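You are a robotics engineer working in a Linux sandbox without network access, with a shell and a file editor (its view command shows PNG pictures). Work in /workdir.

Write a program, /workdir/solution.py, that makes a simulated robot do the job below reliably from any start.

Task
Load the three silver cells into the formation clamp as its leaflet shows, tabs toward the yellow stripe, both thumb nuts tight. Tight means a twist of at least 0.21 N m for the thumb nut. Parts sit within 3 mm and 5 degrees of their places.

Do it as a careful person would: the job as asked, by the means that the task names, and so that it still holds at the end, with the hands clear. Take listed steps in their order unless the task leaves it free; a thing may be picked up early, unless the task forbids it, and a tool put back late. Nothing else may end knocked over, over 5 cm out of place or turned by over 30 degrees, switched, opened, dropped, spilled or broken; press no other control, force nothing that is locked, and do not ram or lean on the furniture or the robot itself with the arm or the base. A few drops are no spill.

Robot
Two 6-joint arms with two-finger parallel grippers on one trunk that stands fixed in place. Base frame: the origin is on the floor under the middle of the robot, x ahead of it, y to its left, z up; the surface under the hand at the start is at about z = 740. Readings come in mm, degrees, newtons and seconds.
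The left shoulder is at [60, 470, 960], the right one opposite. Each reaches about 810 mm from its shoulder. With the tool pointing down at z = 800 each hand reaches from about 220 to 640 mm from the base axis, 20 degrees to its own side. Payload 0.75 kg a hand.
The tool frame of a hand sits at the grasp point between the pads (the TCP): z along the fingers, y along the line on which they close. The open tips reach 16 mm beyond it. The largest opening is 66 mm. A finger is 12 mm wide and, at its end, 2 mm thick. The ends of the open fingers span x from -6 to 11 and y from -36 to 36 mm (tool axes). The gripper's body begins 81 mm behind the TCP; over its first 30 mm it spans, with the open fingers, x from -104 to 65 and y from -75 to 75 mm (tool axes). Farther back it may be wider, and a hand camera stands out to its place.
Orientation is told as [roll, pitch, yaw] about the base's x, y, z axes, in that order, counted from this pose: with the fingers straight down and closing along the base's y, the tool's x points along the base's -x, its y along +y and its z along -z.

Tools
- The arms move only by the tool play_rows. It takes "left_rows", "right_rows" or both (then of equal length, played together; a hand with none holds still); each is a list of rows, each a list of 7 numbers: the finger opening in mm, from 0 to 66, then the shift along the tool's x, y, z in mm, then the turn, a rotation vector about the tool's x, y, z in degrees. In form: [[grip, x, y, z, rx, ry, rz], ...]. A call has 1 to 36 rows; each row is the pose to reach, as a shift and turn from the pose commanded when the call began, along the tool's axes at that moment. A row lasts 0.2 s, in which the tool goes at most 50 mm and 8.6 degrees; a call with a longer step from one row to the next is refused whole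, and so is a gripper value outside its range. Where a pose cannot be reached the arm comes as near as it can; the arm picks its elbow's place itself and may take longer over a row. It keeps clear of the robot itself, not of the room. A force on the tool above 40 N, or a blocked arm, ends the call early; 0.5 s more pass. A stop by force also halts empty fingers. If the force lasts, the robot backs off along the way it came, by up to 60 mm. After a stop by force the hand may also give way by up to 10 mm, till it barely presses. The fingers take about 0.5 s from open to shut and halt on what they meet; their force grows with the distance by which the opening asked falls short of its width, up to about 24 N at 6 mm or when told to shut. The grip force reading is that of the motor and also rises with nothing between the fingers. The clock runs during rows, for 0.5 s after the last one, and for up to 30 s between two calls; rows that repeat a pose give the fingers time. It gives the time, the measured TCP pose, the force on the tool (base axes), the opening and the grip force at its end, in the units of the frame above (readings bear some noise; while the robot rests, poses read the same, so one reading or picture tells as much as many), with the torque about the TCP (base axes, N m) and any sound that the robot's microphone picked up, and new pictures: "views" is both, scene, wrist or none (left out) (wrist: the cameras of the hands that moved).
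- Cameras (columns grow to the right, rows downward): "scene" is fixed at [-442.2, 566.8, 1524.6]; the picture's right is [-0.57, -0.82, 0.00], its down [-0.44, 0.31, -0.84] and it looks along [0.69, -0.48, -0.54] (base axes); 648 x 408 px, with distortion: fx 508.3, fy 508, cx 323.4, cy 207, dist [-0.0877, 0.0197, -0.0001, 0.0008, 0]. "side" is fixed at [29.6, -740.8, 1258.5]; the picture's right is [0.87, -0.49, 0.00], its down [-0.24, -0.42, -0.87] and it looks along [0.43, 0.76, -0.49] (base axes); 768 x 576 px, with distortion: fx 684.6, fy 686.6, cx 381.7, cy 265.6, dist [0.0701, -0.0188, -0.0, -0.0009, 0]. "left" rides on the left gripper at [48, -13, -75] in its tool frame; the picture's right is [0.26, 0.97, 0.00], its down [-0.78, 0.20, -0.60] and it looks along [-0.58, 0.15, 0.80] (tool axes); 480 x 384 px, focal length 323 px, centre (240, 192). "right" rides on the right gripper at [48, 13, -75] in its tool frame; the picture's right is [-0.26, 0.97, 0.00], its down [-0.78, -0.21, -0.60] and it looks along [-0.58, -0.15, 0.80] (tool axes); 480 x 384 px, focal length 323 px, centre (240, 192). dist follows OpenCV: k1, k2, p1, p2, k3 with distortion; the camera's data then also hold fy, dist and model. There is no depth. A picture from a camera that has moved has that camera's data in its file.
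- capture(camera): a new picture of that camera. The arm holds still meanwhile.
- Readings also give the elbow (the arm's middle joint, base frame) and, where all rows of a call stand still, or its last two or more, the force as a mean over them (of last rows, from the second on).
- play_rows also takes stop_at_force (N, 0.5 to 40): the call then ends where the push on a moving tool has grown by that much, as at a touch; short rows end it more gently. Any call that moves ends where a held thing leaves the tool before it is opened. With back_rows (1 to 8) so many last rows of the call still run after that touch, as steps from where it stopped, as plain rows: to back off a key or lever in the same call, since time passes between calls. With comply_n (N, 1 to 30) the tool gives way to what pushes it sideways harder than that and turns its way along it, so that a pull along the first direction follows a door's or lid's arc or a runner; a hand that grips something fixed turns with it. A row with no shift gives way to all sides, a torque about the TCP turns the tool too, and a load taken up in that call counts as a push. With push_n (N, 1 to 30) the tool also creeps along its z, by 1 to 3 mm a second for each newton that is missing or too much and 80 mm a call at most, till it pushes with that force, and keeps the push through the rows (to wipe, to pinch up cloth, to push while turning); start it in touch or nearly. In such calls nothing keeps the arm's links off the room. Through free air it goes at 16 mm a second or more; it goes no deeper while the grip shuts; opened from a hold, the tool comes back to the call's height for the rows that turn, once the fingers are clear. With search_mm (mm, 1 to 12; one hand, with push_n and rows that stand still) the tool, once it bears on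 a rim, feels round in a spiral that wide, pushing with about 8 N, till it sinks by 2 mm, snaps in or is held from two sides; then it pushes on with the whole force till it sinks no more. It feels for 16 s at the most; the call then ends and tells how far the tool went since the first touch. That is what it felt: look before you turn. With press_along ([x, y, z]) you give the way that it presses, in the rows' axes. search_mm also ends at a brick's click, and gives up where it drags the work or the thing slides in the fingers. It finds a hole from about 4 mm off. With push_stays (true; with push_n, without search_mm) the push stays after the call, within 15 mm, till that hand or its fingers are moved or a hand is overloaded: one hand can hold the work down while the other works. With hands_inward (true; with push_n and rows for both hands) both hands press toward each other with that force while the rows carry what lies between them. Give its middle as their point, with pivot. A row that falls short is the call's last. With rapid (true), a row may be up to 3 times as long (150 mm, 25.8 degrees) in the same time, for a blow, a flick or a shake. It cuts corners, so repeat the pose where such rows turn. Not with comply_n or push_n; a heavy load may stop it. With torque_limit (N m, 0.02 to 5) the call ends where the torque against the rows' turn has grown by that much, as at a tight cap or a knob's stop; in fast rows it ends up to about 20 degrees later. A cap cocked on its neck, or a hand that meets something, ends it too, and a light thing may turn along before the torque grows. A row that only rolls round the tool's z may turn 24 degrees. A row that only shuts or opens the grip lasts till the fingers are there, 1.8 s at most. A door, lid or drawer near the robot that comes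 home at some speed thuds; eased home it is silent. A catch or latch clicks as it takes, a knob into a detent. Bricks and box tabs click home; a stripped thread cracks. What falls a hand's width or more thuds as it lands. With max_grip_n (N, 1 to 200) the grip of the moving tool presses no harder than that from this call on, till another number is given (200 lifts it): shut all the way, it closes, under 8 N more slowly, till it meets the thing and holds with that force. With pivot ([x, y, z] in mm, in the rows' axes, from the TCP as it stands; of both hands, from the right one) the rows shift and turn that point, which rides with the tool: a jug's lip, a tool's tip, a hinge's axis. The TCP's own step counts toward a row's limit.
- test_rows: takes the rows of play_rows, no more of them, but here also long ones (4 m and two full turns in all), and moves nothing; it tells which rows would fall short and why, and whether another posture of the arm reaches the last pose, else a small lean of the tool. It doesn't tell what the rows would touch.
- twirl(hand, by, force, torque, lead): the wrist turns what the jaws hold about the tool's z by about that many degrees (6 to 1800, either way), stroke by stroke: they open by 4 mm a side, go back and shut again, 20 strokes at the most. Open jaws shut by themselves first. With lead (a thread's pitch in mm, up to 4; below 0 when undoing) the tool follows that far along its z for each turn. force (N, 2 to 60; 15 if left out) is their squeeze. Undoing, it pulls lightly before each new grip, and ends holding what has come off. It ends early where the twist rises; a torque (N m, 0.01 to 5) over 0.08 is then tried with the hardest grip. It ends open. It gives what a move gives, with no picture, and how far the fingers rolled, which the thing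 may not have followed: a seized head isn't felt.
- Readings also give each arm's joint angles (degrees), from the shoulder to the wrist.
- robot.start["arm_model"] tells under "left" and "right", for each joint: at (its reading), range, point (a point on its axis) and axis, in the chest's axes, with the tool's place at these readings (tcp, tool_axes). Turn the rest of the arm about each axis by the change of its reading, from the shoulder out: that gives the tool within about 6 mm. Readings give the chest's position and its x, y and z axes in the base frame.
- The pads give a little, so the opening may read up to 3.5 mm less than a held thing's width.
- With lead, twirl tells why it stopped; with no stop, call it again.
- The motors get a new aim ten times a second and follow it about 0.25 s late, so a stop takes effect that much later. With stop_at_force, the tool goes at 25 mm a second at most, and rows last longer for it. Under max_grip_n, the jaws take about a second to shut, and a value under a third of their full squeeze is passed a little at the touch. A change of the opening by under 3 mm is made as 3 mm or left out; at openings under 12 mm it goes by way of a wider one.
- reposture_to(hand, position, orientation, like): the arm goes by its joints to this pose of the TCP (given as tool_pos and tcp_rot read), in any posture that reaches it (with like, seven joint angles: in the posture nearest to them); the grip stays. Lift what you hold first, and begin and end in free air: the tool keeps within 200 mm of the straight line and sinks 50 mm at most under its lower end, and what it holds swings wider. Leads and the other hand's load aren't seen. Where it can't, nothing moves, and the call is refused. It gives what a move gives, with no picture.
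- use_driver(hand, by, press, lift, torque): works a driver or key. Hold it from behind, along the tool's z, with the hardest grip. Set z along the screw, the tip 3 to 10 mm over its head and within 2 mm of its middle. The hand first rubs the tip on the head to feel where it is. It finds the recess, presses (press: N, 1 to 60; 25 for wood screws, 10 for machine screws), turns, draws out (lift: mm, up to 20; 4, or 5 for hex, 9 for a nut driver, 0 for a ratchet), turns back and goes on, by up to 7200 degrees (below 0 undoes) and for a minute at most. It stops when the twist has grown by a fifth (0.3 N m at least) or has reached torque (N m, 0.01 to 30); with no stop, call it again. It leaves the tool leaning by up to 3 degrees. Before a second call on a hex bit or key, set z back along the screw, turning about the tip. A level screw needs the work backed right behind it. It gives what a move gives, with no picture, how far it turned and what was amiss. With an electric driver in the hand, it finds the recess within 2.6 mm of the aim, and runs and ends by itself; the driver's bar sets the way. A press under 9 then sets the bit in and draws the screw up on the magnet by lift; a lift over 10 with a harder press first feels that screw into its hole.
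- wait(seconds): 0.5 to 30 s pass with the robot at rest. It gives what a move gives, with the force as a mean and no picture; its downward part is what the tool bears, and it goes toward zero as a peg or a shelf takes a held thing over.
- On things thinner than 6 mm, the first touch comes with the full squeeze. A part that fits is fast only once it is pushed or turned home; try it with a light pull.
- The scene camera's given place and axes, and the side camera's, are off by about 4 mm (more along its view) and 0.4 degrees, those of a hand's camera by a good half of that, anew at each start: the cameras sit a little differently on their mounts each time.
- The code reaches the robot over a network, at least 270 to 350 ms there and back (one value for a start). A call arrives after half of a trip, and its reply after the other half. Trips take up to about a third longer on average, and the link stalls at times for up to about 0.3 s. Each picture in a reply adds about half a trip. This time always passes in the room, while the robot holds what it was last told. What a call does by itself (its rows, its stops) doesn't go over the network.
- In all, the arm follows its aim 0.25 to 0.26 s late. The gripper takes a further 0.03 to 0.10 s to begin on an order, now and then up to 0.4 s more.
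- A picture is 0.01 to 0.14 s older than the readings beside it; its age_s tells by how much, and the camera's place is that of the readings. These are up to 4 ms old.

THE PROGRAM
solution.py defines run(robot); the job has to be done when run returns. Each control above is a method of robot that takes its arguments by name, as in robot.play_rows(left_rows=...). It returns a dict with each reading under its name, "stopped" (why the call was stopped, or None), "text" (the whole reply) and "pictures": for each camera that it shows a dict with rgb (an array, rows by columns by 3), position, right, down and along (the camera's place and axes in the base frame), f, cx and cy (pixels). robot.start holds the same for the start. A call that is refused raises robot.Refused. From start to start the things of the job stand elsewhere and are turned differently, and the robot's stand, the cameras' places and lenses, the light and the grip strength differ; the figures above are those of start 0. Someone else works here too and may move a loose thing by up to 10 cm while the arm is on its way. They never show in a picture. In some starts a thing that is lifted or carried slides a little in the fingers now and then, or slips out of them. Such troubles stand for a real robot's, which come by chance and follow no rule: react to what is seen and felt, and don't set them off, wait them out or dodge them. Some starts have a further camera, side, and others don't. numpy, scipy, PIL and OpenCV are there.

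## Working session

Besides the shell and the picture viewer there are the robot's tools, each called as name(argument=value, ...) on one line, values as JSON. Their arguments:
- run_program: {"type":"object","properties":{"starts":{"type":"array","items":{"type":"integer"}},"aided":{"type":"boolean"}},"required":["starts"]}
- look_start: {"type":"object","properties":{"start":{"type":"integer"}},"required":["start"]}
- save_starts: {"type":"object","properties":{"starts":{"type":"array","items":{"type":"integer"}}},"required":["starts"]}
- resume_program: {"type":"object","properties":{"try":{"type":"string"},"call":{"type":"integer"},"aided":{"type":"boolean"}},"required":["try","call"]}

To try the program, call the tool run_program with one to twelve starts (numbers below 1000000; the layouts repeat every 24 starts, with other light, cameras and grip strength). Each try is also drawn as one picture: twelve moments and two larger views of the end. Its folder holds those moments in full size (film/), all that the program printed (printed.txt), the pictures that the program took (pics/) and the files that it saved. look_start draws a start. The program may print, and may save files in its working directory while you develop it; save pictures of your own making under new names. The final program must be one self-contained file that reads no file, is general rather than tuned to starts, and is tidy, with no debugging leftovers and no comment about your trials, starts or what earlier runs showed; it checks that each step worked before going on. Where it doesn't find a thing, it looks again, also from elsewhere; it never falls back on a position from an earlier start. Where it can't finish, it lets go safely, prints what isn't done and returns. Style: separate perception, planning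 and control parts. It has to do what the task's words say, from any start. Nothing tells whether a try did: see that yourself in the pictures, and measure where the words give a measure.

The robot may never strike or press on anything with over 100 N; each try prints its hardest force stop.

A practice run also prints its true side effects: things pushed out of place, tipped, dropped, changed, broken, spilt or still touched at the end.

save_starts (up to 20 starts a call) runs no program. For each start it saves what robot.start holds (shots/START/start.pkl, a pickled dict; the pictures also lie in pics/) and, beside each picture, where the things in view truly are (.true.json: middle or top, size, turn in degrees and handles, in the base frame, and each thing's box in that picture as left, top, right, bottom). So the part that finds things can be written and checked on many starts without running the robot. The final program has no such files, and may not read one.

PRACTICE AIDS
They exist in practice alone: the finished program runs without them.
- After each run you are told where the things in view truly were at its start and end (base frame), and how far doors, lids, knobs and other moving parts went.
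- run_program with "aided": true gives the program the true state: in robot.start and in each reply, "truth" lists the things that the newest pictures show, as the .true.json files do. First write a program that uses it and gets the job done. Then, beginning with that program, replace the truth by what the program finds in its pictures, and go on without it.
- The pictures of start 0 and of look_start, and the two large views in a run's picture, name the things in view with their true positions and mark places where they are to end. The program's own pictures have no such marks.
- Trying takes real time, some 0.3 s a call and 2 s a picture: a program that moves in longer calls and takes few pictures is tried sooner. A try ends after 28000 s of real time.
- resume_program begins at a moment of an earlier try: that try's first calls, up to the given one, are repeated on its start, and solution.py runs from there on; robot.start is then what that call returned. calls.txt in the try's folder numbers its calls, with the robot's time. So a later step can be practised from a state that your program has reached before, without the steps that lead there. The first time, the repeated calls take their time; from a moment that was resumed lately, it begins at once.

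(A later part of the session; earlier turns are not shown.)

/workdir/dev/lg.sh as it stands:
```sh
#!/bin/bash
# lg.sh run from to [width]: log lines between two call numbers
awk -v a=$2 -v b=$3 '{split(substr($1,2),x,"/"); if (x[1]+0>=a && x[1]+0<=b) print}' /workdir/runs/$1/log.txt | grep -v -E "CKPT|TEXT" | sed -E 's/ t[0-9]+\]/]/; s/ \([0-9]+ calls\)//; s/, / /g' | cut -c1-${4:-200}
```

View /workdir/runs/037_start60/film.png

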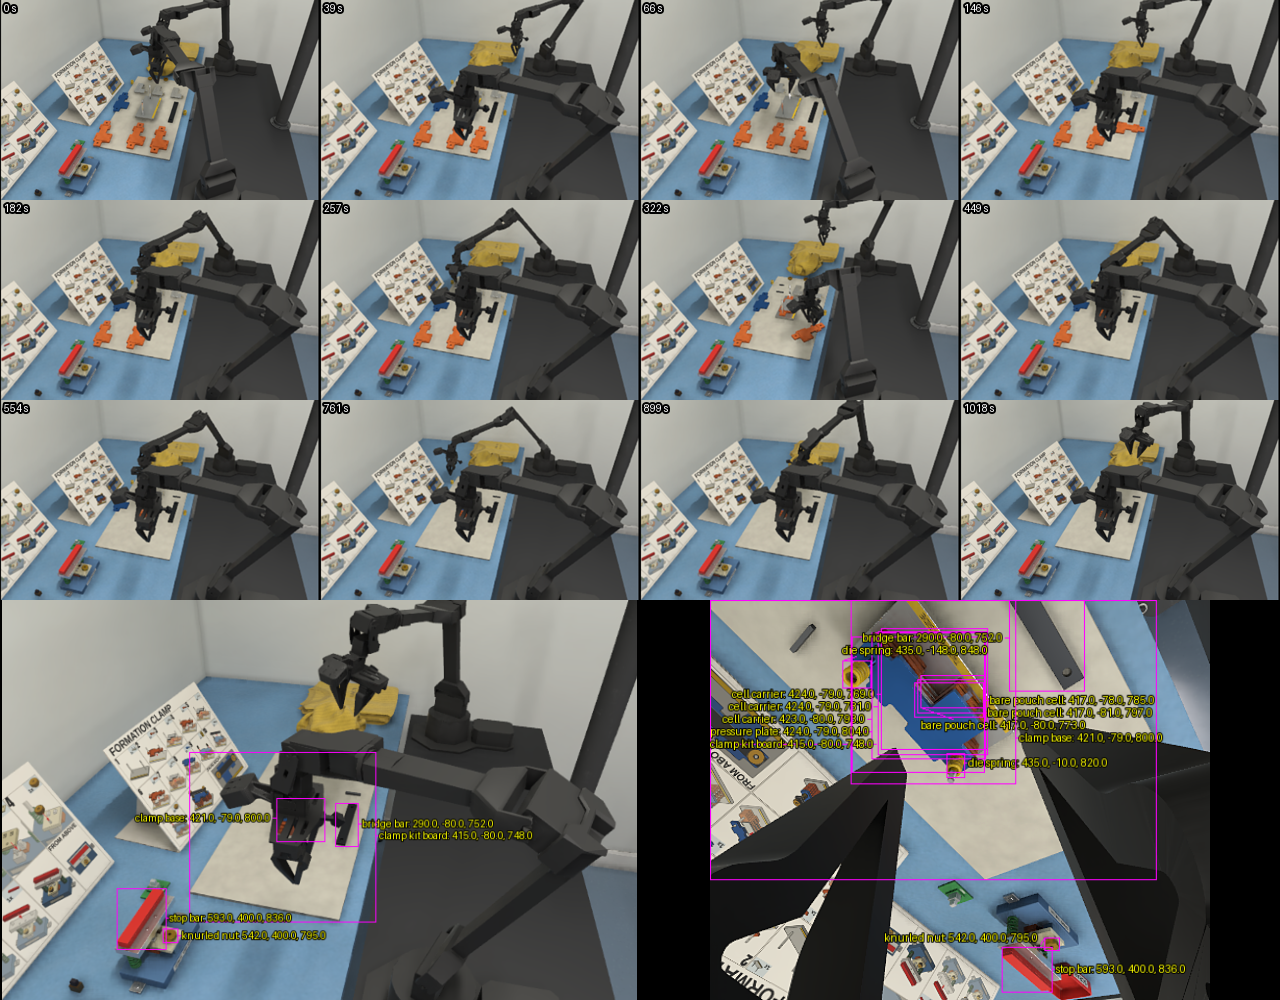

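```bash
cd /workdir && cat src/h_arm.py src/i_worker.py src/f_kinematics.py
```

```text
# ======================================================================
# Control: moving one arm
# ======================================================================


class Setback(Exception):
    """A step did not work, but may on another attempt."""


class Halt(Setback):
    """A move ended before its last row."""


class Arm:
    """Moves one hand to true poses, allowing for the sag and friction of its joints."""

    # Degrees by which a joint's command lies beyond its reading at rest, and the width of the
    # band about that within which its friction holds it still. Both are learnt anew on the way.
    SAG = np.array([0, -1.1, -0.6, 0, 0, 0])
    PLAY = np.array([0.55, 1.4, 0.6, 0.16, 0.26, 0.6])
    EASING = np.array([0.88, 0.94, 0.98, 1.0])

    def __init__(self, robot, side):
        self.robot, self.side = robot, side
        self.sign = 1 if side == "left" else -1
        self.kinematics = Kinematics(robot.start, side)
        self.reply = robot.start
        self.reading = tool_reading(robot.start, side)
        self.nominal_mount = inverse(self.reading) @ camera_reading(robot.start["pictures"][side])
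        self.calibration = Calibration(self.kinematics, self.nominal_mount)
        self.reset_command()
        self.grip, self.squeeze = FULL_OPENING, None
        self.held, self.hold, self.slipped = None, None, False

    @property
    def tool(self):
        return self.calibration.true_tool(self.reading)

    @property
    def opening(self):
        return self.reply[self.side + "_gripper_width"]

    @property
    def twist(self):
        """The torque with which the last joint turns the hand clockwise, its own friction included."""
        return -float(np.dot(self.reply[self.side + "_wrist_torque"], self.reading[:3, 2]))

    @property
    def joints(self):
        return self.kinematics.joints(self.reading)

    @property
    def lead(self):
        return self.command - self.joints

    def reset_command(self):
        """Takes the command to be that of the arm at rest, as it is after a stop."""
        self.command = self.joints + self.SAG
        self.lower, self.upper = self.SAG - self.PLAY / 2, self.SAG + self.PLAY / 2

    def read(self, reply):
        self.reply, self.reading = reply, tool_reading(reply, self.side)
        self.calibration.travel(self.reading)
        if self.held is not None:
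            self.held.pose = self.tool @ self.hold
        return reply

    def picture(self):
        return self.robot.capture(camera=self.side)["pictures"][self.side]

    def play(self, commands, **options):
        """Commands a series of joint angles, one a row, in one call; tells what stopped it."""
        commands = np.clip(commands, *(self.kinematics.limits + (0.2, -0.2)).T)
        origin = inverse(self.kinematics.tool(self.command))
        steps = [origin @ self.kinematics.tool(command) for command in commands]
        rows = [[float(self.grip), *step[:3, 3].tolist(),
                 *np.degrees(rotation_vector(step[:3, :3])).tolist()] for step in steps]
        try:
            reply = self.read(self.robot.play_rows(**{self.side + "_rows": rows}, **options))
        except self.robot.Refused as refusal:
            raise Setback(f"a move was refused: {refusal}") from refusal
        stopped = reply["stopped"] or ("out of reach" in reply["text"] and "out of reach")
        self.command = commands[-1]
        if stopped:
            self.reset_command()
        if stopped and "left the tool" in stopped:
            self.slipped = True
            raise Setback(f"something slipped out of the {self.side} hand")
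        return stopped

    def learn(self, moved):
        """Takes the leads, after the joints turned by so much in free air, for their bands' edges."""
        lead, least, most = self.lead, 0.5 * self.PLAY, 1.8 * self.PLAY
        rising, falling = (moved > 0.12) | (lead > self.upper), (moved < -0.12) | (lead < self.lower)
        self.upper = self.upper + 0.7 * rising * (lead - self.upper)
        self.lower = self.lower + 0.7 * falling * (lead - self.lower)
        width = np.clip(self.upper - self.lower, least, most)
        self.lower = np.where(rising, self.upper - width, self.lower)
        self.upper = self.lower + width

    def commands_for(self, path):
        """The commands that take the joints along a path, against their friction."""
        lead, commands = self.lead, []
        for before, here in zip([self.joints, *path], path):
            lead = np.clip(lead + 5 * (here - before), self.lower, self.upper)
            commands.append(here + lead)
        return np.array(commands)

    def follow(self, route, speed=30.0, free=True, **options):
        """Goes through a list of joint angles at up to that many mm a row, easing in and out."""
        route = [self.joints] + list(route)
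        route = np.array([route[0]] + [joints for a, b in zip(route, route[1:])
                                       for joints in np.linspace(a, b, 2 + int(np.abs(b - a).max() / 10))[1:]])
        tools = [self.kinematics.tool(joints) for joints in route]
        legs = [gap(a, b) for a, b in zip(tools, tools[1:])]
        marks = np.r_[0, np.cumsum([max(mm, 5 * degrees, 1e-4) / speed for mm, degrees in legs])]
        pace = np.r_[0.5, np.ones(int(np.ceil(marks[-1]))), 0.4, 0.05, 0.02]
        stations = np.cumsum(pace) * marks[-1] / pace.sum()
        commands = self.commands_for(np.array([np.interp(stations, marks, column) for column in route.T]).T)
        for first in range(0, len(commands), 34):
            stopped = self.play(commands[first:first + 34], **options)
            if stopped:
                raise Halt(f"the {self.side} arm was stopped: {stopped}")
        if free and gap(tools[0], tools[-1])[0] > 90:
            drift = 0.7 * (route[-1] - self.joints)
            self.lower, self.upper = self.lower + drift, self.upper + drift
        elif free:
            self.learn(self.joints - route[0])

    def slopes(self, frame):
        """Nudge, in the kit's axes, of a frame that rides with the tool, for a degree of each joint."""
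        into = np.kron(np.eye(2), self.calibration.base()[:3, :3])
        return into @ self.kinematics.jacobian(self.joints, frame[:3, 3])

    def turns_for(self, frame, step, shoulders=(0, 1)):
        """The joint turns that nudge a frame by a small step, and the play to take up before.

        The waist and shoulder stick, so the wrist stands in for them at the price of a slight
        tilt where they would have to reverse.
        """
        lead = self.lead
        scale = np.r_[0.4, 0.4, 0.6, np.radians([1.0, 1.0, 0.25])]
        slopes, wanted = self.slopes(frame) / scale[:, None], step / scale
        effort = np.diag([6.0, 1.0, 0.5, 0.1, 0.1, 0.1])
        options = []
        for waist, shoulder in product((0, 1), shoulders):
            used = slopes * (waist, shoulder, 1, 1, 1, 1)
            turns = np.linalg.solve(used.T @ used + effort, used.T @ wanted)
            play = np.where(turns > 0, np.maximum(self.upper - lead, 0),
                            np.minimum(self.lower - lead, 0)) * (np.abs(turns) > 0.04)
            cost = np.sum((wanted - used @ turns) ** 2) + turns @ effort @ turns + 3 * np.abs(play[:2]).sum()
            options.append((cost, turns, play * (0.8, 0.85, 0.6, 0, 0, 0.5)))
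        return min(options, key=lambda option: option[0])[1:]

    def trim(self, frame, step, pressing=False):
        """Nudges a frame that rides with the tool by a small step."""
        before, turns = self.joints, sum(self.turns_for(frame, step))
        shares = np.r_[np.linspace(0, self.EASING[0], 2 + int(np.abs(turns).max() / 1.2))[1:-1], self.EASING]
        if not self.play(self.command + turns * shares[:, None]) and not pressing:
            self.learn(self.joints - before)

    def feel(self, frame, target, sway, rows=24):
        """Lowers a frame slowly toward a target while the wrist circles it by up to sway mm."""
        turns, play = self.turns_for(frame, self.correction(frame, target), shoulders=(1,))
        wrist = np.vstack([np.zeros((3, 2)), np.linalg.pinv(self.slopes(frame)[[0, 1, 5], 3:])[:, :2]])
        commands = []
        for n in range(1, rows + 1):
            circling = sway * np.sin(np.pi * n / rows) * np.array([np.cos(1.1 * n), np.sin(1.1 * n)])
            commands.append(self.command + play * min(1, n / 3) + turns * min(1, 1.6 * n / rows)
                            + wrist @ circling)
        self.play(commands)

    def seek(self, radius):
        """Presses down lightly and feels round for a hole."""
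        down = self.kinematics.tool(self.command)[:3, :3].T @ -UP
        self.play([self.command] * 3, push_n=4, search_mm=radius, press_along=down.tolist())
        self.reset_command()

    def correction(self, frame, target):
        """The step that takes a frame to its target, less the share that is mere scatter."""
        step = difference(target, self.tool @ frame)
        step[:3] -= 0.4 * shortened(step[:3], 1.2)
        return step

    def glide(self, goal, speed=15.0, free=True):
        """Takes the tool straight to a pose close by."""
        start = self.tool
        step = difference(goal, start)
        joints = self.calibration.joints_for(np.array([nudged(start, step * n / 6) for n in range(7)]))
        if self.kinematics.slack(joints[-1]) < 1:
            raise Setback(f"the {self.side} arm does not reach so far")
        self.follow(self.joints + joints[1:] - joints[0], speed, free)

    def circling(self, centre, degrees, drop):
        """Joint angles that turn the hand about the vertical through a point."""
        shares = np.linspace(0, 1, 25)
        spins = pose(centre - drop * shares[:, None] * UP, turn(UP, degrees * shares)) @ pose(-centre)
        joints = self.calibration.joints_for(spins @ self.tool)
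        if np.abs(np.diff(joints, axis=0)).max() > 90:
            raise Setback(f"the {self.side} wrist does not turn so far")
        return self.joints + joints[1:] - joints[0]

    def screw(self, centre, degrees, speed, **options):
        """Turns what the hand grips clockwise; tells how far, and if a torque limit ended the turn."""
        before = self.tool
        try:
            self.follow(self.circling(centre, -degrees, PITCH * degrees / 360), speed, False, **options)
            resisted = False
        except Halt as halt:
            if "torque" not in str(halt):
                raise
            resisted = True
        return -yaw_of(turn(UP, degrees / 2) @ self.tool[:3, :3] @ before[:3, :3].T) + degrees / 2, resisted

    def wring(self, centre, enough):
        """Turns what the hand grips on in small steps, though the pads slip; tells the greatest twist read."""
        twists = []
        for commands in self.commands_for(self.circling(centre, -48, 0)).reshape(-1, 2, 6):
            self.play(commands)
            twists.append(self.twist)
            if twists[-1] > enough:
                break
        return max(twists)

    def idle_twist(self):
        """The twist that is read when the empty hand turns in free air."""
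        rolls = self.kinematics.joints(self.kinematics.tool(self.command) @ pose(axes=turn(UP, np.arange(0, 19, 3))))
        twists = []
        for first in (1, 3, 5):
            self.play(rolls[[first, first + 1, first + 1]])
            twists.append(self.twist)
        self.play(rolls[[4, 2, 0]])
        return np.mean(twists)

    def rise(self, height, direction=UP, free=True):
        self.glide(within_reach(self, pose(height * direction) @ self.tool), free=free)

    def miss(self, frame, target, span):
        """How far sideways a frame that rides with the tool is off its target, out to a span."""
        step = difference(target, self.tool @ frame)
        swing_out = np.cross(step[3:], span * target[:3, 1])
        return max(np.linalg.norm((step[:3] + side * swing_out)[:2]) for side in (-1, 1))

    def align(self, frame, target, span, tolerance, tries=7, pressing=False):
        """Trims until a frame that rides with the tool is near its target; tells if it is."""
        for n in range(tries + 1):
            step = self.correction(frame, target)
            if self.miss(frame, target, span) < tolerance * (1 + n / 10) and abs(step[2]) < 2:
                return True
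            if n < tries:
                self.trim(frame, step, pressing)
        return False

    def sink(self, frame, target, near=1.0, push=5.0):
        """Lowers a frame till it is near a target or held up; tells how many mm above it it stays."""
        owed = 0.0
        for _ in range(6):
            height = (self.tool @ frame)[2, 3]
            if height - target[2, 3] < near or owed > 0.8 * push:
                break
            step = self.correction(frame, target)
            step[2] = max(step[2] - 0.7, owed - push)
            self.trim(frame, step, pressing=True)
            owed = max(0.0, owed - step[2] - height + (self.tool @ frame)[2, 3])
        return (self.tool @ frame)[2, 3] - target[2, 3]

    def relax(self):
        """Takes back what the command lies beyond the joints' friction."""
        lead = self.lead
        eased = np.clip(lead, self.lower - 0.15, self.upper + 0.15)
        if np.abs(eased - lead).max() > 0.1:
            self.play([self.joints + eased] * 2)

    def set_grip(self, opening, squeeze=200, rows=3):
        self.grip = float(np.clip(opening, 0, FULL_OPENING))
        options = {} if squeeze == self.squeeze else {"max_grip_n": squeeze}
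        self.squeeze = squeeze
        return self.play([self.command] * rows, **options)


# ======================================================================
# Control: looking about
# ======================================================================

# Poses as (x, y, z, yaw, lean): the first two lists in the robot's frame for the left arm and mirrored
# for the right one, the others in the kit's frame.
PARKED = (300, 380, 1020, 0, 0)
OVERVIEWS = [(320, 110, 1075, -25, 14), (290, 70, 1090, -8, 0), (330, 30, 1020, -40, 10), (330, 200, 1050, 20, 10)]
SURVEY = {
    "right": [(-110, -330, 190, 80, 0), (-190, -130, 190, 0, 0), (-20, -130, 200, -90, 0), (-50, -360, 190, 10, 0),
              (-85, -390, 200, 0, 20), (-210, -300, 220, 0, 0)],
    "left": [(-90, 330, 190, -80, 0), (-200, 40, 200, 0, 0), (-20, 120, 200, 90, 0), (-190, 260, 220, 0, 0)],
}


class Lookout:
    """Both arms and what is known of the scene."""

    def __init__(self, robot):
        self.robot, self.scene = robot, Scene()
        self.arms = [Arm(robot, "right"), Arm(robot, "left")]
        self.clamp_doubted = False

    def go_uncalibrated(self, arm, x, y, z, yaw, lean):
        arm.follow([arm.kinematics.joints(hand_pose((x, arm.sign * y, z), arm.sign * yaw, lean))])

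    def park(self, arm):
        x, y, z, yaw, _ = PARKED
        goal = arm.calibration.base() @ hand_pose((x, arm.sign * y, z), yaw)
        if gap(arm.tool, goal)[0] > 40:
            arm.follow(path(arm, goal, self.scene.relief(arm.held)))

    def travel(self, arm, goal):
        """Takes a hand to a pose, with the other one out of its way."""
        for other in self.arms:
            if other is not arm:
                self.park(other)
        arm.follow(path(arm, goal, self.scene.relief(arm.held)))

    def look(self, arm):
        """Takes a picture; parts that are not where they were are looked for in it."""
        view = self.scene.observe(arm, arm.picture())
        self.clamp_doubted |= self.scene.clamp_lost
        gone = [part for part in self.scene.parts if part is not arm.held and not part.placed
                and part.expected > 40 and part.agreement < 0.2 and not self.scene.screened(part, view)]
        if gone:
            self.scene.forget(gone)
            self.scene.discover([view])
        return view

    def inspect(self, point, views=1, distance=170, first=0):
        """Looks at a point from that many sides."""
        for arm, tool in viewpoints(self.arms, point, self.scene.relief(), distance)[first:first + views]:
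            self.travel(arm, tool)
            yield self.look(arm)

    def find_clamp(self):
        """Looks at the clamp from afar, in case that it has shifted."""
        self.scene.find_clamp(list(self.inspect(apply(self.scene.base.pose, (-40, 0, 20)), views=3, distance=280)))
        self.clamp_doubted = False

    def find_kit(self, arm):
        """Finds the kit board, and the camera's place on the hand, with one arm."""
        for overview in OVERVIEWS:
            self.go_uncalibrated(arm, *overview)
            picture = arm.picture()
            colour = board_colour(picture)
            if colour is None:
                continue
            shots = [(picture, arm.opening), (self.robot.start["pictures"][arm.side], arm.opening)]
            arm.calibration.mount = mount_from_fingers(shots, arm.nominal_mount, colour)
            if self.scene.find_kit(arm, picture, colour):
                return
        raise Setback("the clamp and its kit board were not found")

    def sweep_kit(self, arm, shift=(0, 0, 0), twist=0):
        """An arm's views of its half of the kit."""
        views = []
        for x, y, z, yaw, lean in SURVEY[arm.side]:
            self.travel(arm, pose(shift) @ hand_pose((x, y, z), yaw + twist, lean))
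            views.append(self.look(arm))
        return views

    def examine(self, views):
        """Finds missing parts in the views, with a closer look at yellow spots that stay unexplained."""
        self.scene.discover(views)
        self.scene.map_ground(views, trunk_heights(self.arms[0]))
        for spot in yellow_spots(views, self.scene.things)[:3]:
            if self.scene.missing("spring") or self.scene.missing("nut"):
                self.scene.discover(views + list(self.inspect(spot, views=2, distance=150)))

    def survey(self):
        """Calibrates both arms against the kit board and finds the parts."""
        views = []
        for arm in self.arms:
            self.go_uncalibrated(arm, *PARKED)
        for arm in self.arms:
            self.find_kit(arm)
            views += self.sweep_kit(arm)
            self.park(arm)
        self.examine(views)

    def search(self, kind):
        """Looks for missing parts where they were last seen, then for one of a kind all over."""
        places, self.scene.last_seen = self.scene.last_seen, []
        for place in reversed(places):
            if self.scene.incomplete:
                self.examine(list(self.inspect(place, views=3, distance=260)))
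        for shift, twist in (((0, 0, 0), 0), ((-25, 30, 30), 30), ((15, -30, 30), -30)):
            if not self.scene.loose(kind):
                self.examine([view for arm in self.arms for view in self.sweep_kit(arm, shift, twist)])


# ======================================================================
# Planning: the arms' kinematics
# ======================================================================

MOVING_JOINTS = [0, 1, 3, 4, 5, 6]
LEAST_BEND = 6.0


class Kinematics:
    """Forward and inverse kinematics of one arm with a spherical wrist (angles in degrees)."""

    def __init__(self, start, side):
        model = start["arm_model"][side]
        chest = pose(start["chest position"], orthonormal(np.array(start["chest axes"]).T))
        self.limits = np.array(model["range"], float)[MOVING_JOINTS]
        self.points = apply(chest, np.array(model["point"])[MOVING_JOINTS])
        self.axes = unit(np.array(model["axis"])[MOVING_JOINTS]) @ chest[:3, :3].T
        self.home = chest @ pose(model["tcp"], orthonormal(np.array(model["tool_axes"]).T))
        self.home, self.axes, self.points = self.chain(-np.array(model["at"])[MOVING_JOINTS])
        self.shoulder, elbow, wrist = self.points[[1, 2, 4]]
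        self.hand_length = np.linalg.norm(self.home[:3, 3] - wrist)
        self.links = np.linalg.norm([elbow - self.shoulder, wrist - elbow], axis=1)
        self.outward = unit(np.cross(self.axes[1], UP))
        self.slopes = [np.arctan2(link @ UP, link @ self.outward)
                       for link in (elbow - self.shoulder, wrist - elbow)]
        self.limits[2, 0] = max(self.limits[2, 0], np.degrees(self.slopes[1] - self.slopes[0]) + LEAST_BEND)
        roll, bend = self.axes[3], self.axes[4]
        self.wrist_axes = orthonormal(np.array([roll, bend, np.cross(roll, bend)]).T)

    def chain(self, joints):
        """The tool's pose, and each joint's axis and a point on it."""
        moved, axes, points = np.eye(4), [], []
        for axis, point, spin in zip(self.axes, self.points, turn(self.axes, joints)):
            axes.append(moved[:3, :3] @ axis)
            points.append(apply(moved, point))
            moved = moved @ pose(point - spin @ point, spin)
        return moved @ self.home, np.array(axes), np.array(points)

    def tool(self, joints):
        return self.chain(joints)[0]

    def jacobian(self, joints, offset):
        """Nudge of a frame that rides at that offset from the TCP, for a degree of each joint."""
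        tool, axes, points = self.chain(joints)
        return np.radians(np.vstack([np.cross(axes, apply(tool, offset) - points).T, axes.T]))

    def wrist(self, tool):
        return tool[..., :3, 3] - self.hand_length * tool[..., :3, 2]

    def slack(self, joints):
        """How much farther the arm could stretch from these joint angles."""
        bend = np.maximum(np.radians(joints[..., 2]) + self.slopes[0] - self.slopes[1], 0)
        return self.links.sum() * (1 - np.cos(bend / 2))

    def joints(self, tool):
        """Joint angles for poses, elbow up; as stretched as can be where they are too far."""
        wrist = self.wrist(tool) - self.shoulder
        upper, fore = self.links
        span = np.clip(np.linalg.norm(wrist, axis=-1), 1.0, (upper + fore) * np.cos(np.radians(LEAST_BEND / 2)))
        heading = np.arctan2(np.cross(self.outward, wrist) @ self.axes[0], wrist @ self.outward)
        rise = np.arctan2(wrist[..., 2], np.hypot(wrist[..., 0], wrist[..., 1]))
        lift = np.arccos(np.clip((upper ** 2 + span ** 2 - fore ** 2) / (2 * upper * span), -1, 1))
        dip = np.arccos(np.clip((fore ** 2 + span ** 2 - upper ** 2) / (2 * fore * span), -1, 1))
        shoulder, forearm = self.slopes[0] - rise - lift, self.slopes[1] - rise + dip
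        undone = (rotation(-forearm[..., None] * self.axes[1])
                  @ rotation(-heading[..., None] * self.axes[0]))
        rest = self.wrist_axes.T @ undone @ tool[..., :3, :3] @ self.home[:3, :3].T @ self.wrist_axes
        sense = np.sign(self.axes[5] @ self.axes[3])
        return np.degrees(np.stack([
            heading, shoulder, forearm - shoulder, np.arctan2(rest[..., 1, 0], -rest[..., 2, 0]),
            np.arccos(np.clip(rest[..., 0, 0], -1, 1)),
            sense * np.arctan2(rest[..., 0, 1], rest[..., 0, 2])], -1))
```

```bash
cd /workdir && dev/lg.sh 037_start60 318 412 260
```

```text
[318/105]   held 27/29 change [0.9 -0.2 -1.9] [0.0 1.6 -0.0] open 16.9
[318/105] look r (-0 69 68) corr -0.1 -0.1 0.1 bas 72/87 pla 49/51 bar 34/43 spr 27/29 | bas(-0.1 -0.7 -0.3 y-0.0 t0.1) pla(0.3 0.0 51.7 y0.1 t0.2) spr(-0.3 69.4 59.4 y90.3 t1.0)
[319/105] set_grip (31.5,) -> 31.9 f=0.0
[320/105] glide [-0.8 -0.2 -2.1] [-0.2 0.3 -0.1]
[321/106] look r (-1 69 95) corr 0.0 0.1 -0.1 boa 24/24 bas 107/122 pla 83/101 bar 51/60 spr 56/60 | bas(-0.1 -0.7 -0.3 y-0.0 t0.1) pla(0.2 -0.1 51.7 y0.1 t0.2)
[321/106] plan === spring right grip(0 0 14) lean 48 skew 12 cost 12.9 final False (174.2 -230.5 -0.9 y-81.2 t70.7) -> (45.0 -225.0 0.0 y-120.0 t0.0)
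[324/107] look r (165 -234 47) corr 0.5 0.2 0.4 boa 28/28 spr 38/65 | 
[324/107] !!! SETBACK the spring needs another grasp
[325/107] set_grip (np.float64(31.5),) -> 31.9 f=0.0
[326/107] glide [0.3 -1.1 0.4] [-0.3 0.0 -0.4]
[327/108] look r (167 -236 91) corr 0.7 0.4 0.3 spr 33/49 | 
[327/108] discover 0.0s 
[327/108] recover !!! recovered
[327/108] plan === spring right grip(0 0 14) lean 24 skew 0 cost 5.6 final True (167.6 -232.9 -0.0 y-100.5 t44.1) -> (-0.1 -70.7 59.5 y90.0 t0.0)
[329/109] look r (161 -241 52) corr 0.1 0.3 -0.4 boa 17/17 spr 39/68 | 
[330/109] glide [0.5 -1.1 0.5] [-0.1 0.1 0.1]
[331/110] look r (160 -238 29) corr -0.3 0.1 -0.5 boa 19/19 spr 43/68 | 
[338/110] align False [-9.0 4.2 -7.5] [1.8 2.4 1.3]
[338/110] !!! SETBACK the hand did not get over the spring
[340/110] set_grip (np.float64(31.5),) -> 31.9 f=0.1
[344/110] !!! SETBACK a move was refused: row 20 steps farther than a row can; nothing moved
[346/110] set_grip (np.float64(31.5),) -> 31.9 f=0.1
[347/110] !!! SETBACK the right arm was stopped: out of reach
[348/110] set_grip (np.float64(31.5),) -> 31.9 f=0.1
[349/110] glide [7.8 -0.9 10.1] [1.0 -4.1 -0.2]
[350/111] look r (171 -241 98) corr 0.0 0.0 0.0 spr 12/34 | 
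[350/111] discover 0.0s 
[350/111] recover !!! recovered
[350/111] plan === spring right grip(0 0 14) lean 40 skew 0 cost 11.4 final True (170.6 -233.4 3.6 y-105.1 t65.0) -> (-0.1 -70.7 59.5 y90.0 t0.0)
[351/111] !!! SETBACK the right arm was stopped: out of reach
[352/111] set_grip (np.float64(31.5),) -> 31.9 f=0.1
[353/111] glide [2.1 0.2 8.9] [0.4 -0.8 -1.0]
[354/112] look r (155 -243 147) corr -0.2 0.1 0.1 boa 0/24 bas 7/19 | 
[354/112] discover 0.0s 
[354/112] recover !!! recovered
[354/112] plan === spring right grip(0 0 14) lean 24 skew 0 cost 11.9 final True (170.6 -233.4 3.6 y104.9 t65.0) -> (-0.1 -70.7 59.5 y90.0 t0.0)
[356/113] look r (163 -224 57) corr -0.2 0.1 -0.1 spr 5/57 | 
[356/113] discover 0.6s spring(157.9 -242.5 -3.6 y-13.4 t0.0) 48/48
[356/113] !!! SETBACK the spring is not where it was
[358/113] set_grip (np.float64(31.5),) -> 31.9 f=0.1
[359/113] glide [-1.3 0.2 -4.1] [-0.3 0.4 0.5]
[360/114] look r (164 -223 98) corr 1.6 0.3 0.6 nut 2/19 spr 59/59 | 
[360/114] discover 0.0s 
[360/114] recover !!! recovered
[360/114] plan === spring right grip(0 0 14) lean 0 skew 0 cost 0.0 final True (157.8 -242.5 -3.6 y14.7 t0.0) -> (-0.1 -70.7 59.5 y-0.0 t0.0)
[361/114] !!! SETBACK the right arm was stopped: out of reach
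[362/114] set_grip (np.float64(31.5),) -> 31.9 f=0.1
[363/114] glide [-0.8 -1.6 -5.6] [-0.4 0.4 -0.6]
[364/115] look r (140 -266 91) corr -0.1 -0.1 0.0 boa 0/27 bas 2/38 car 12/32 nut 25/93 spr 0/52 | 
[364/115] discover 1.1s spring(149.2 -240.4 -1.0 y15.2 t0.0) 63/66
[364/115] discover 0.0s 
[364/115] recover !!! recovered
[364/115] plan === spring right grip(0 0 14) lean 8 skew 0 cost 0.4 final True (149.2 -240.4 -1.0 y30.2 t0.0) -> (-0.1 -70.7 59.5 y90.0 t0.0)
[366/116] look r (149 -240 49) corr -0.0 -0.1 0.5 boa 0/26 spr 58/59 | 
[367/116] !!! SETBACK the right arm was stopped: out of reach
[368/116] set_grip (np.float64(31.5),) -> 31.9 f=0.1
[369/116] glide [-1.3 -1.5 -6.5] [-0.6 0.8 -0.1]
[370/117] look r (152 -240 78) corr 1.3 0.8 -0.7 boa 1/41 bas 1/21 car 7/19 nut 20/39 spr 61/62 | 
[370/117] discover 0.0s 
[370/117] recover !!! recovered
[370/117] plan === spring right grip(0 0 14) lean 8 skew 0 cost 1.9 final True (151.7 -238.2 -1.7 y-134.5 t1.7) -> (-0.4 -70.7 59.5 y89.9 t0.0)
[371/117] !!! SETBACK the right arm was stopped: out of reach
[372/117] set_grip (np.float64(31.5),) -> 31.9 f=0.1
[373/117] glide [-4.9 -2.8 -9.3] [-0.8 1.6 -0.4]
[374/118] look r (140 -245 111) corr 3.1 0.5 0.5 boa 16/53 spr 61/66 | 
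[374/118] discover 0.0s 
[374/118] recover !!! recovered
[374/118] plan === spring right grip(0 0 14) lean 16 skew 0 cost 1.5 final True (152.3 -238.6 -1.6 y30.6 t1.7) -> (-0.4 -70.7 59.5 y89.9 t0.0)
[376/119] look r (155 -238 46) corr 3.9 0.1 0.1 boa 19/33 spr 67/67 | 
[377/119] glide [-4.1 1.4 -2.5] [-0.1 0.7 0.3]
[378/120] look r (155 -239 28) corr 1.0 0.0 0.3 boa 18/27 spr 67/67 | 
[380/120] align True [0.3 -1.4 0.1] [-0.2 0.1 -0.2]
[381/120] glide [-2.3 -1.4 -1.6] [-0.6 0.1 -0.0]
[382/120] sink [-0.6 1.3 -0.3] [0.1 -0.4 0.1] z=6.8 F=[-2.8 -0.5 3.1]
[383/120] set_grip (0 200) -> 16.7 f=22.8
[384/120] glide [-2.6 0.1 -3.6] [-0.1 0.6 0.0]
[385/121]   held 35/36 change [-1.7 -0.0 2.4] [0.8 -0.5 0.2] open 16.5
[385/121] look r (158 -238 31) corr 2.3 0.0 -0.1 spr 35/36 | spr(157.6 -237.1 19.5 y31.1 t2.7)
[387/122]   held 24/37 change [-0.9 -0.4 2.2] [-0.2 -4.2 -0.1] open 16.5
[387/122] look r (7 -66 142) corr 3.5 1.4 0.3 boa 11/16 bas 114/171 car 3/18 pla 55/106 bar 62/72 spr 28/59 spr 24/37 | bas(-0.8 -0.8 -0.3 y-0.4 t0.1) pla(0.1 -0.3 51.7 y-0.4 t0.2) spr(-0.9 68.5 59.5 y89.7 t0.1)
[388/122] glide [-0.1 1.2 3.0] [0.5 -0.2 0.2]
[389/123]   held 23/38 change [-0.5 -0.2 1.5] [-0.0 1.4 0.0] open 16.5
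[389/123] look r (-2 -69 129) corr -0.2 0.5 0.3 boa 10/16 bas 96/158 pla 58/104 bar 61/77 spr 23/39 spr 23/38 | bas(-0.9 -0.9 -0.4 y-0.3 t0.0) pla(-0.0 -0.4 51.6 y-0.4 t0.2)
[392/123] align True [-1.1 -0.3 0.4] [0.6 -1.9 0.2]
[393/123] feel [0.4 -3.6 -0.5] [0.1 -0.9 -0.2] z=96.5 F=[-6.7 -6.6 0.4]
[394/124]   held 21/38 change [-1.1 -0.1 1.2] [-0.2 -0.5 -0.1] open 16.5
[394/124] look r (-1 -75 112) corr 0.1 -0.3 0.2 bas 100/137 pla 47/84 bar 62/76 spr 7/19 spr 21/38 | bas(-0.9 -0.5 -0.4 y-0.3 t0.0) pla(-0.1 -0.6 51.6 y-0.3 t0.2)
[396/124] align False [-0.3 -3.5 -1.8] [0.2 0.5 -0.0]
[397/124] feel [1.5 -3.1 1.6] [0.4 0.4 -0.3] z=83.6 F=[-3.1 -6.3 7.7]
[398/125]   held 21/40 change [-0.7 0.2 -0.6] [-0.8 1.2 -0.3] open 16.5
[398/125] look r (1 -74 101) corr 0.1 -0.0 0.1 boa 11/16 bas 94/132 pla 42/76 bar 60/69 spr 21/40 | bas(-1.0 -0.4 -0.4 y-0.3 t0.0) pla(-0.2 -0.7 51.6 y-0.3 t0.2)
[399/125] feel [6.1 -3.0 8.0] [0.8 -0.9 -0.4] z=70.0 F=[-2.1 -9.0 12.0]
[400/126]   held 20/31 change [-8.6 0.4 2.0] [0.1 -7.1 0.0] open 16.3
[400/126] look r (6 -74 87) corr 0.1 0.2 0.1 bas 97/129 car 3/27 pla 40/65 bar 62/74 spr 20/31 | bas(-1.1 -0.4 -0.5 y-0.3 t0.0) pla(-0.2 -1.2 51.6 y-0.3 t0.2)
[401/126] feel [1.1 -1.9 -3.5] [1.8 4.4 0.1] z=53.0 F=[2.3 -6.3 7.2]
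[402/127]   held 18/23 change [-2.9 -0.9 -3.6] [-0.2 -1.8 0.2] open 13.7
[402/127] look r (8 -72 75) corr -0.1 1.4 0.2 bas 93/123 car 7/20 pla 51/65 bar 27/39 spr 18/23 | bas(-1.0 -0.4 -0.5 y-0.3 t0.0) pla(-0.2 -3.4 51.6 y-0.3 t0.1)
[404/127] set_grip (31.5,) -> 31.5 f=0.1
[405/127] glide [-2.1 -2.0 -1.7] [-0.1 0.4 -0.2]
[406/128] look r (4 -69 102) corr 0.5 1.9 0.5 boa 11/21 bas 129/199 pla 82/103 bar 103/112 spr 23/24 spr 38/68 | bas(-0.8 -1.2 -0.5 y-0.4 t0.0) pla(-0.1 -2.7 51.5 y-0.4 t0.3)
[406/128] plan === bar right grip(0 0 4.5) lean 0 skew 0 cost 1.0 final True (-146.3 -2.1 -0.2 y-1.3 t0.5) -> (-0.8 -1.2 85.2 y-0.4 t0.0)
[407/128] !!! SETBACK the right arm was stopped: out of reach
[408/128] set_grip (np.float64(38.0),) -> 37.6 f=0.1
[409/128] glide [1.3 -0.7 -2.3] [-0.6 -0.2 -0.7]
[410/129] look r (-103 -42 164) corr 2.2 4.3 1.5 boa 39/73 bas 78/127 car 28/46 pla 105/106 bar 89/127 spr 22/25 | bas(-0.7 -1.2 -0.5 y-0.3 t0.0) car(-0.3 -3.5 15.0 y0.2 t0.1) pla(-0.3 -3.4 51.5 y-0.1 t0.5)
[410/129] discover 0.0s 
[410/129] recover !!! recovered
[410/129] plan === bar right grip(0 0 4.5) lean 0 skew 0 cost 1.0 final True (-147.1 -3.1 -0.4 y-0.7 t0.5) -> (-0.7 -1.2 85.2 y-0.3 t0.0)
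[411/129] !!! SETBACK the right arm was stopped: out of reach
[412/129] set_grip (np.float64(38.0),) -> 37.6 f=0.1
```

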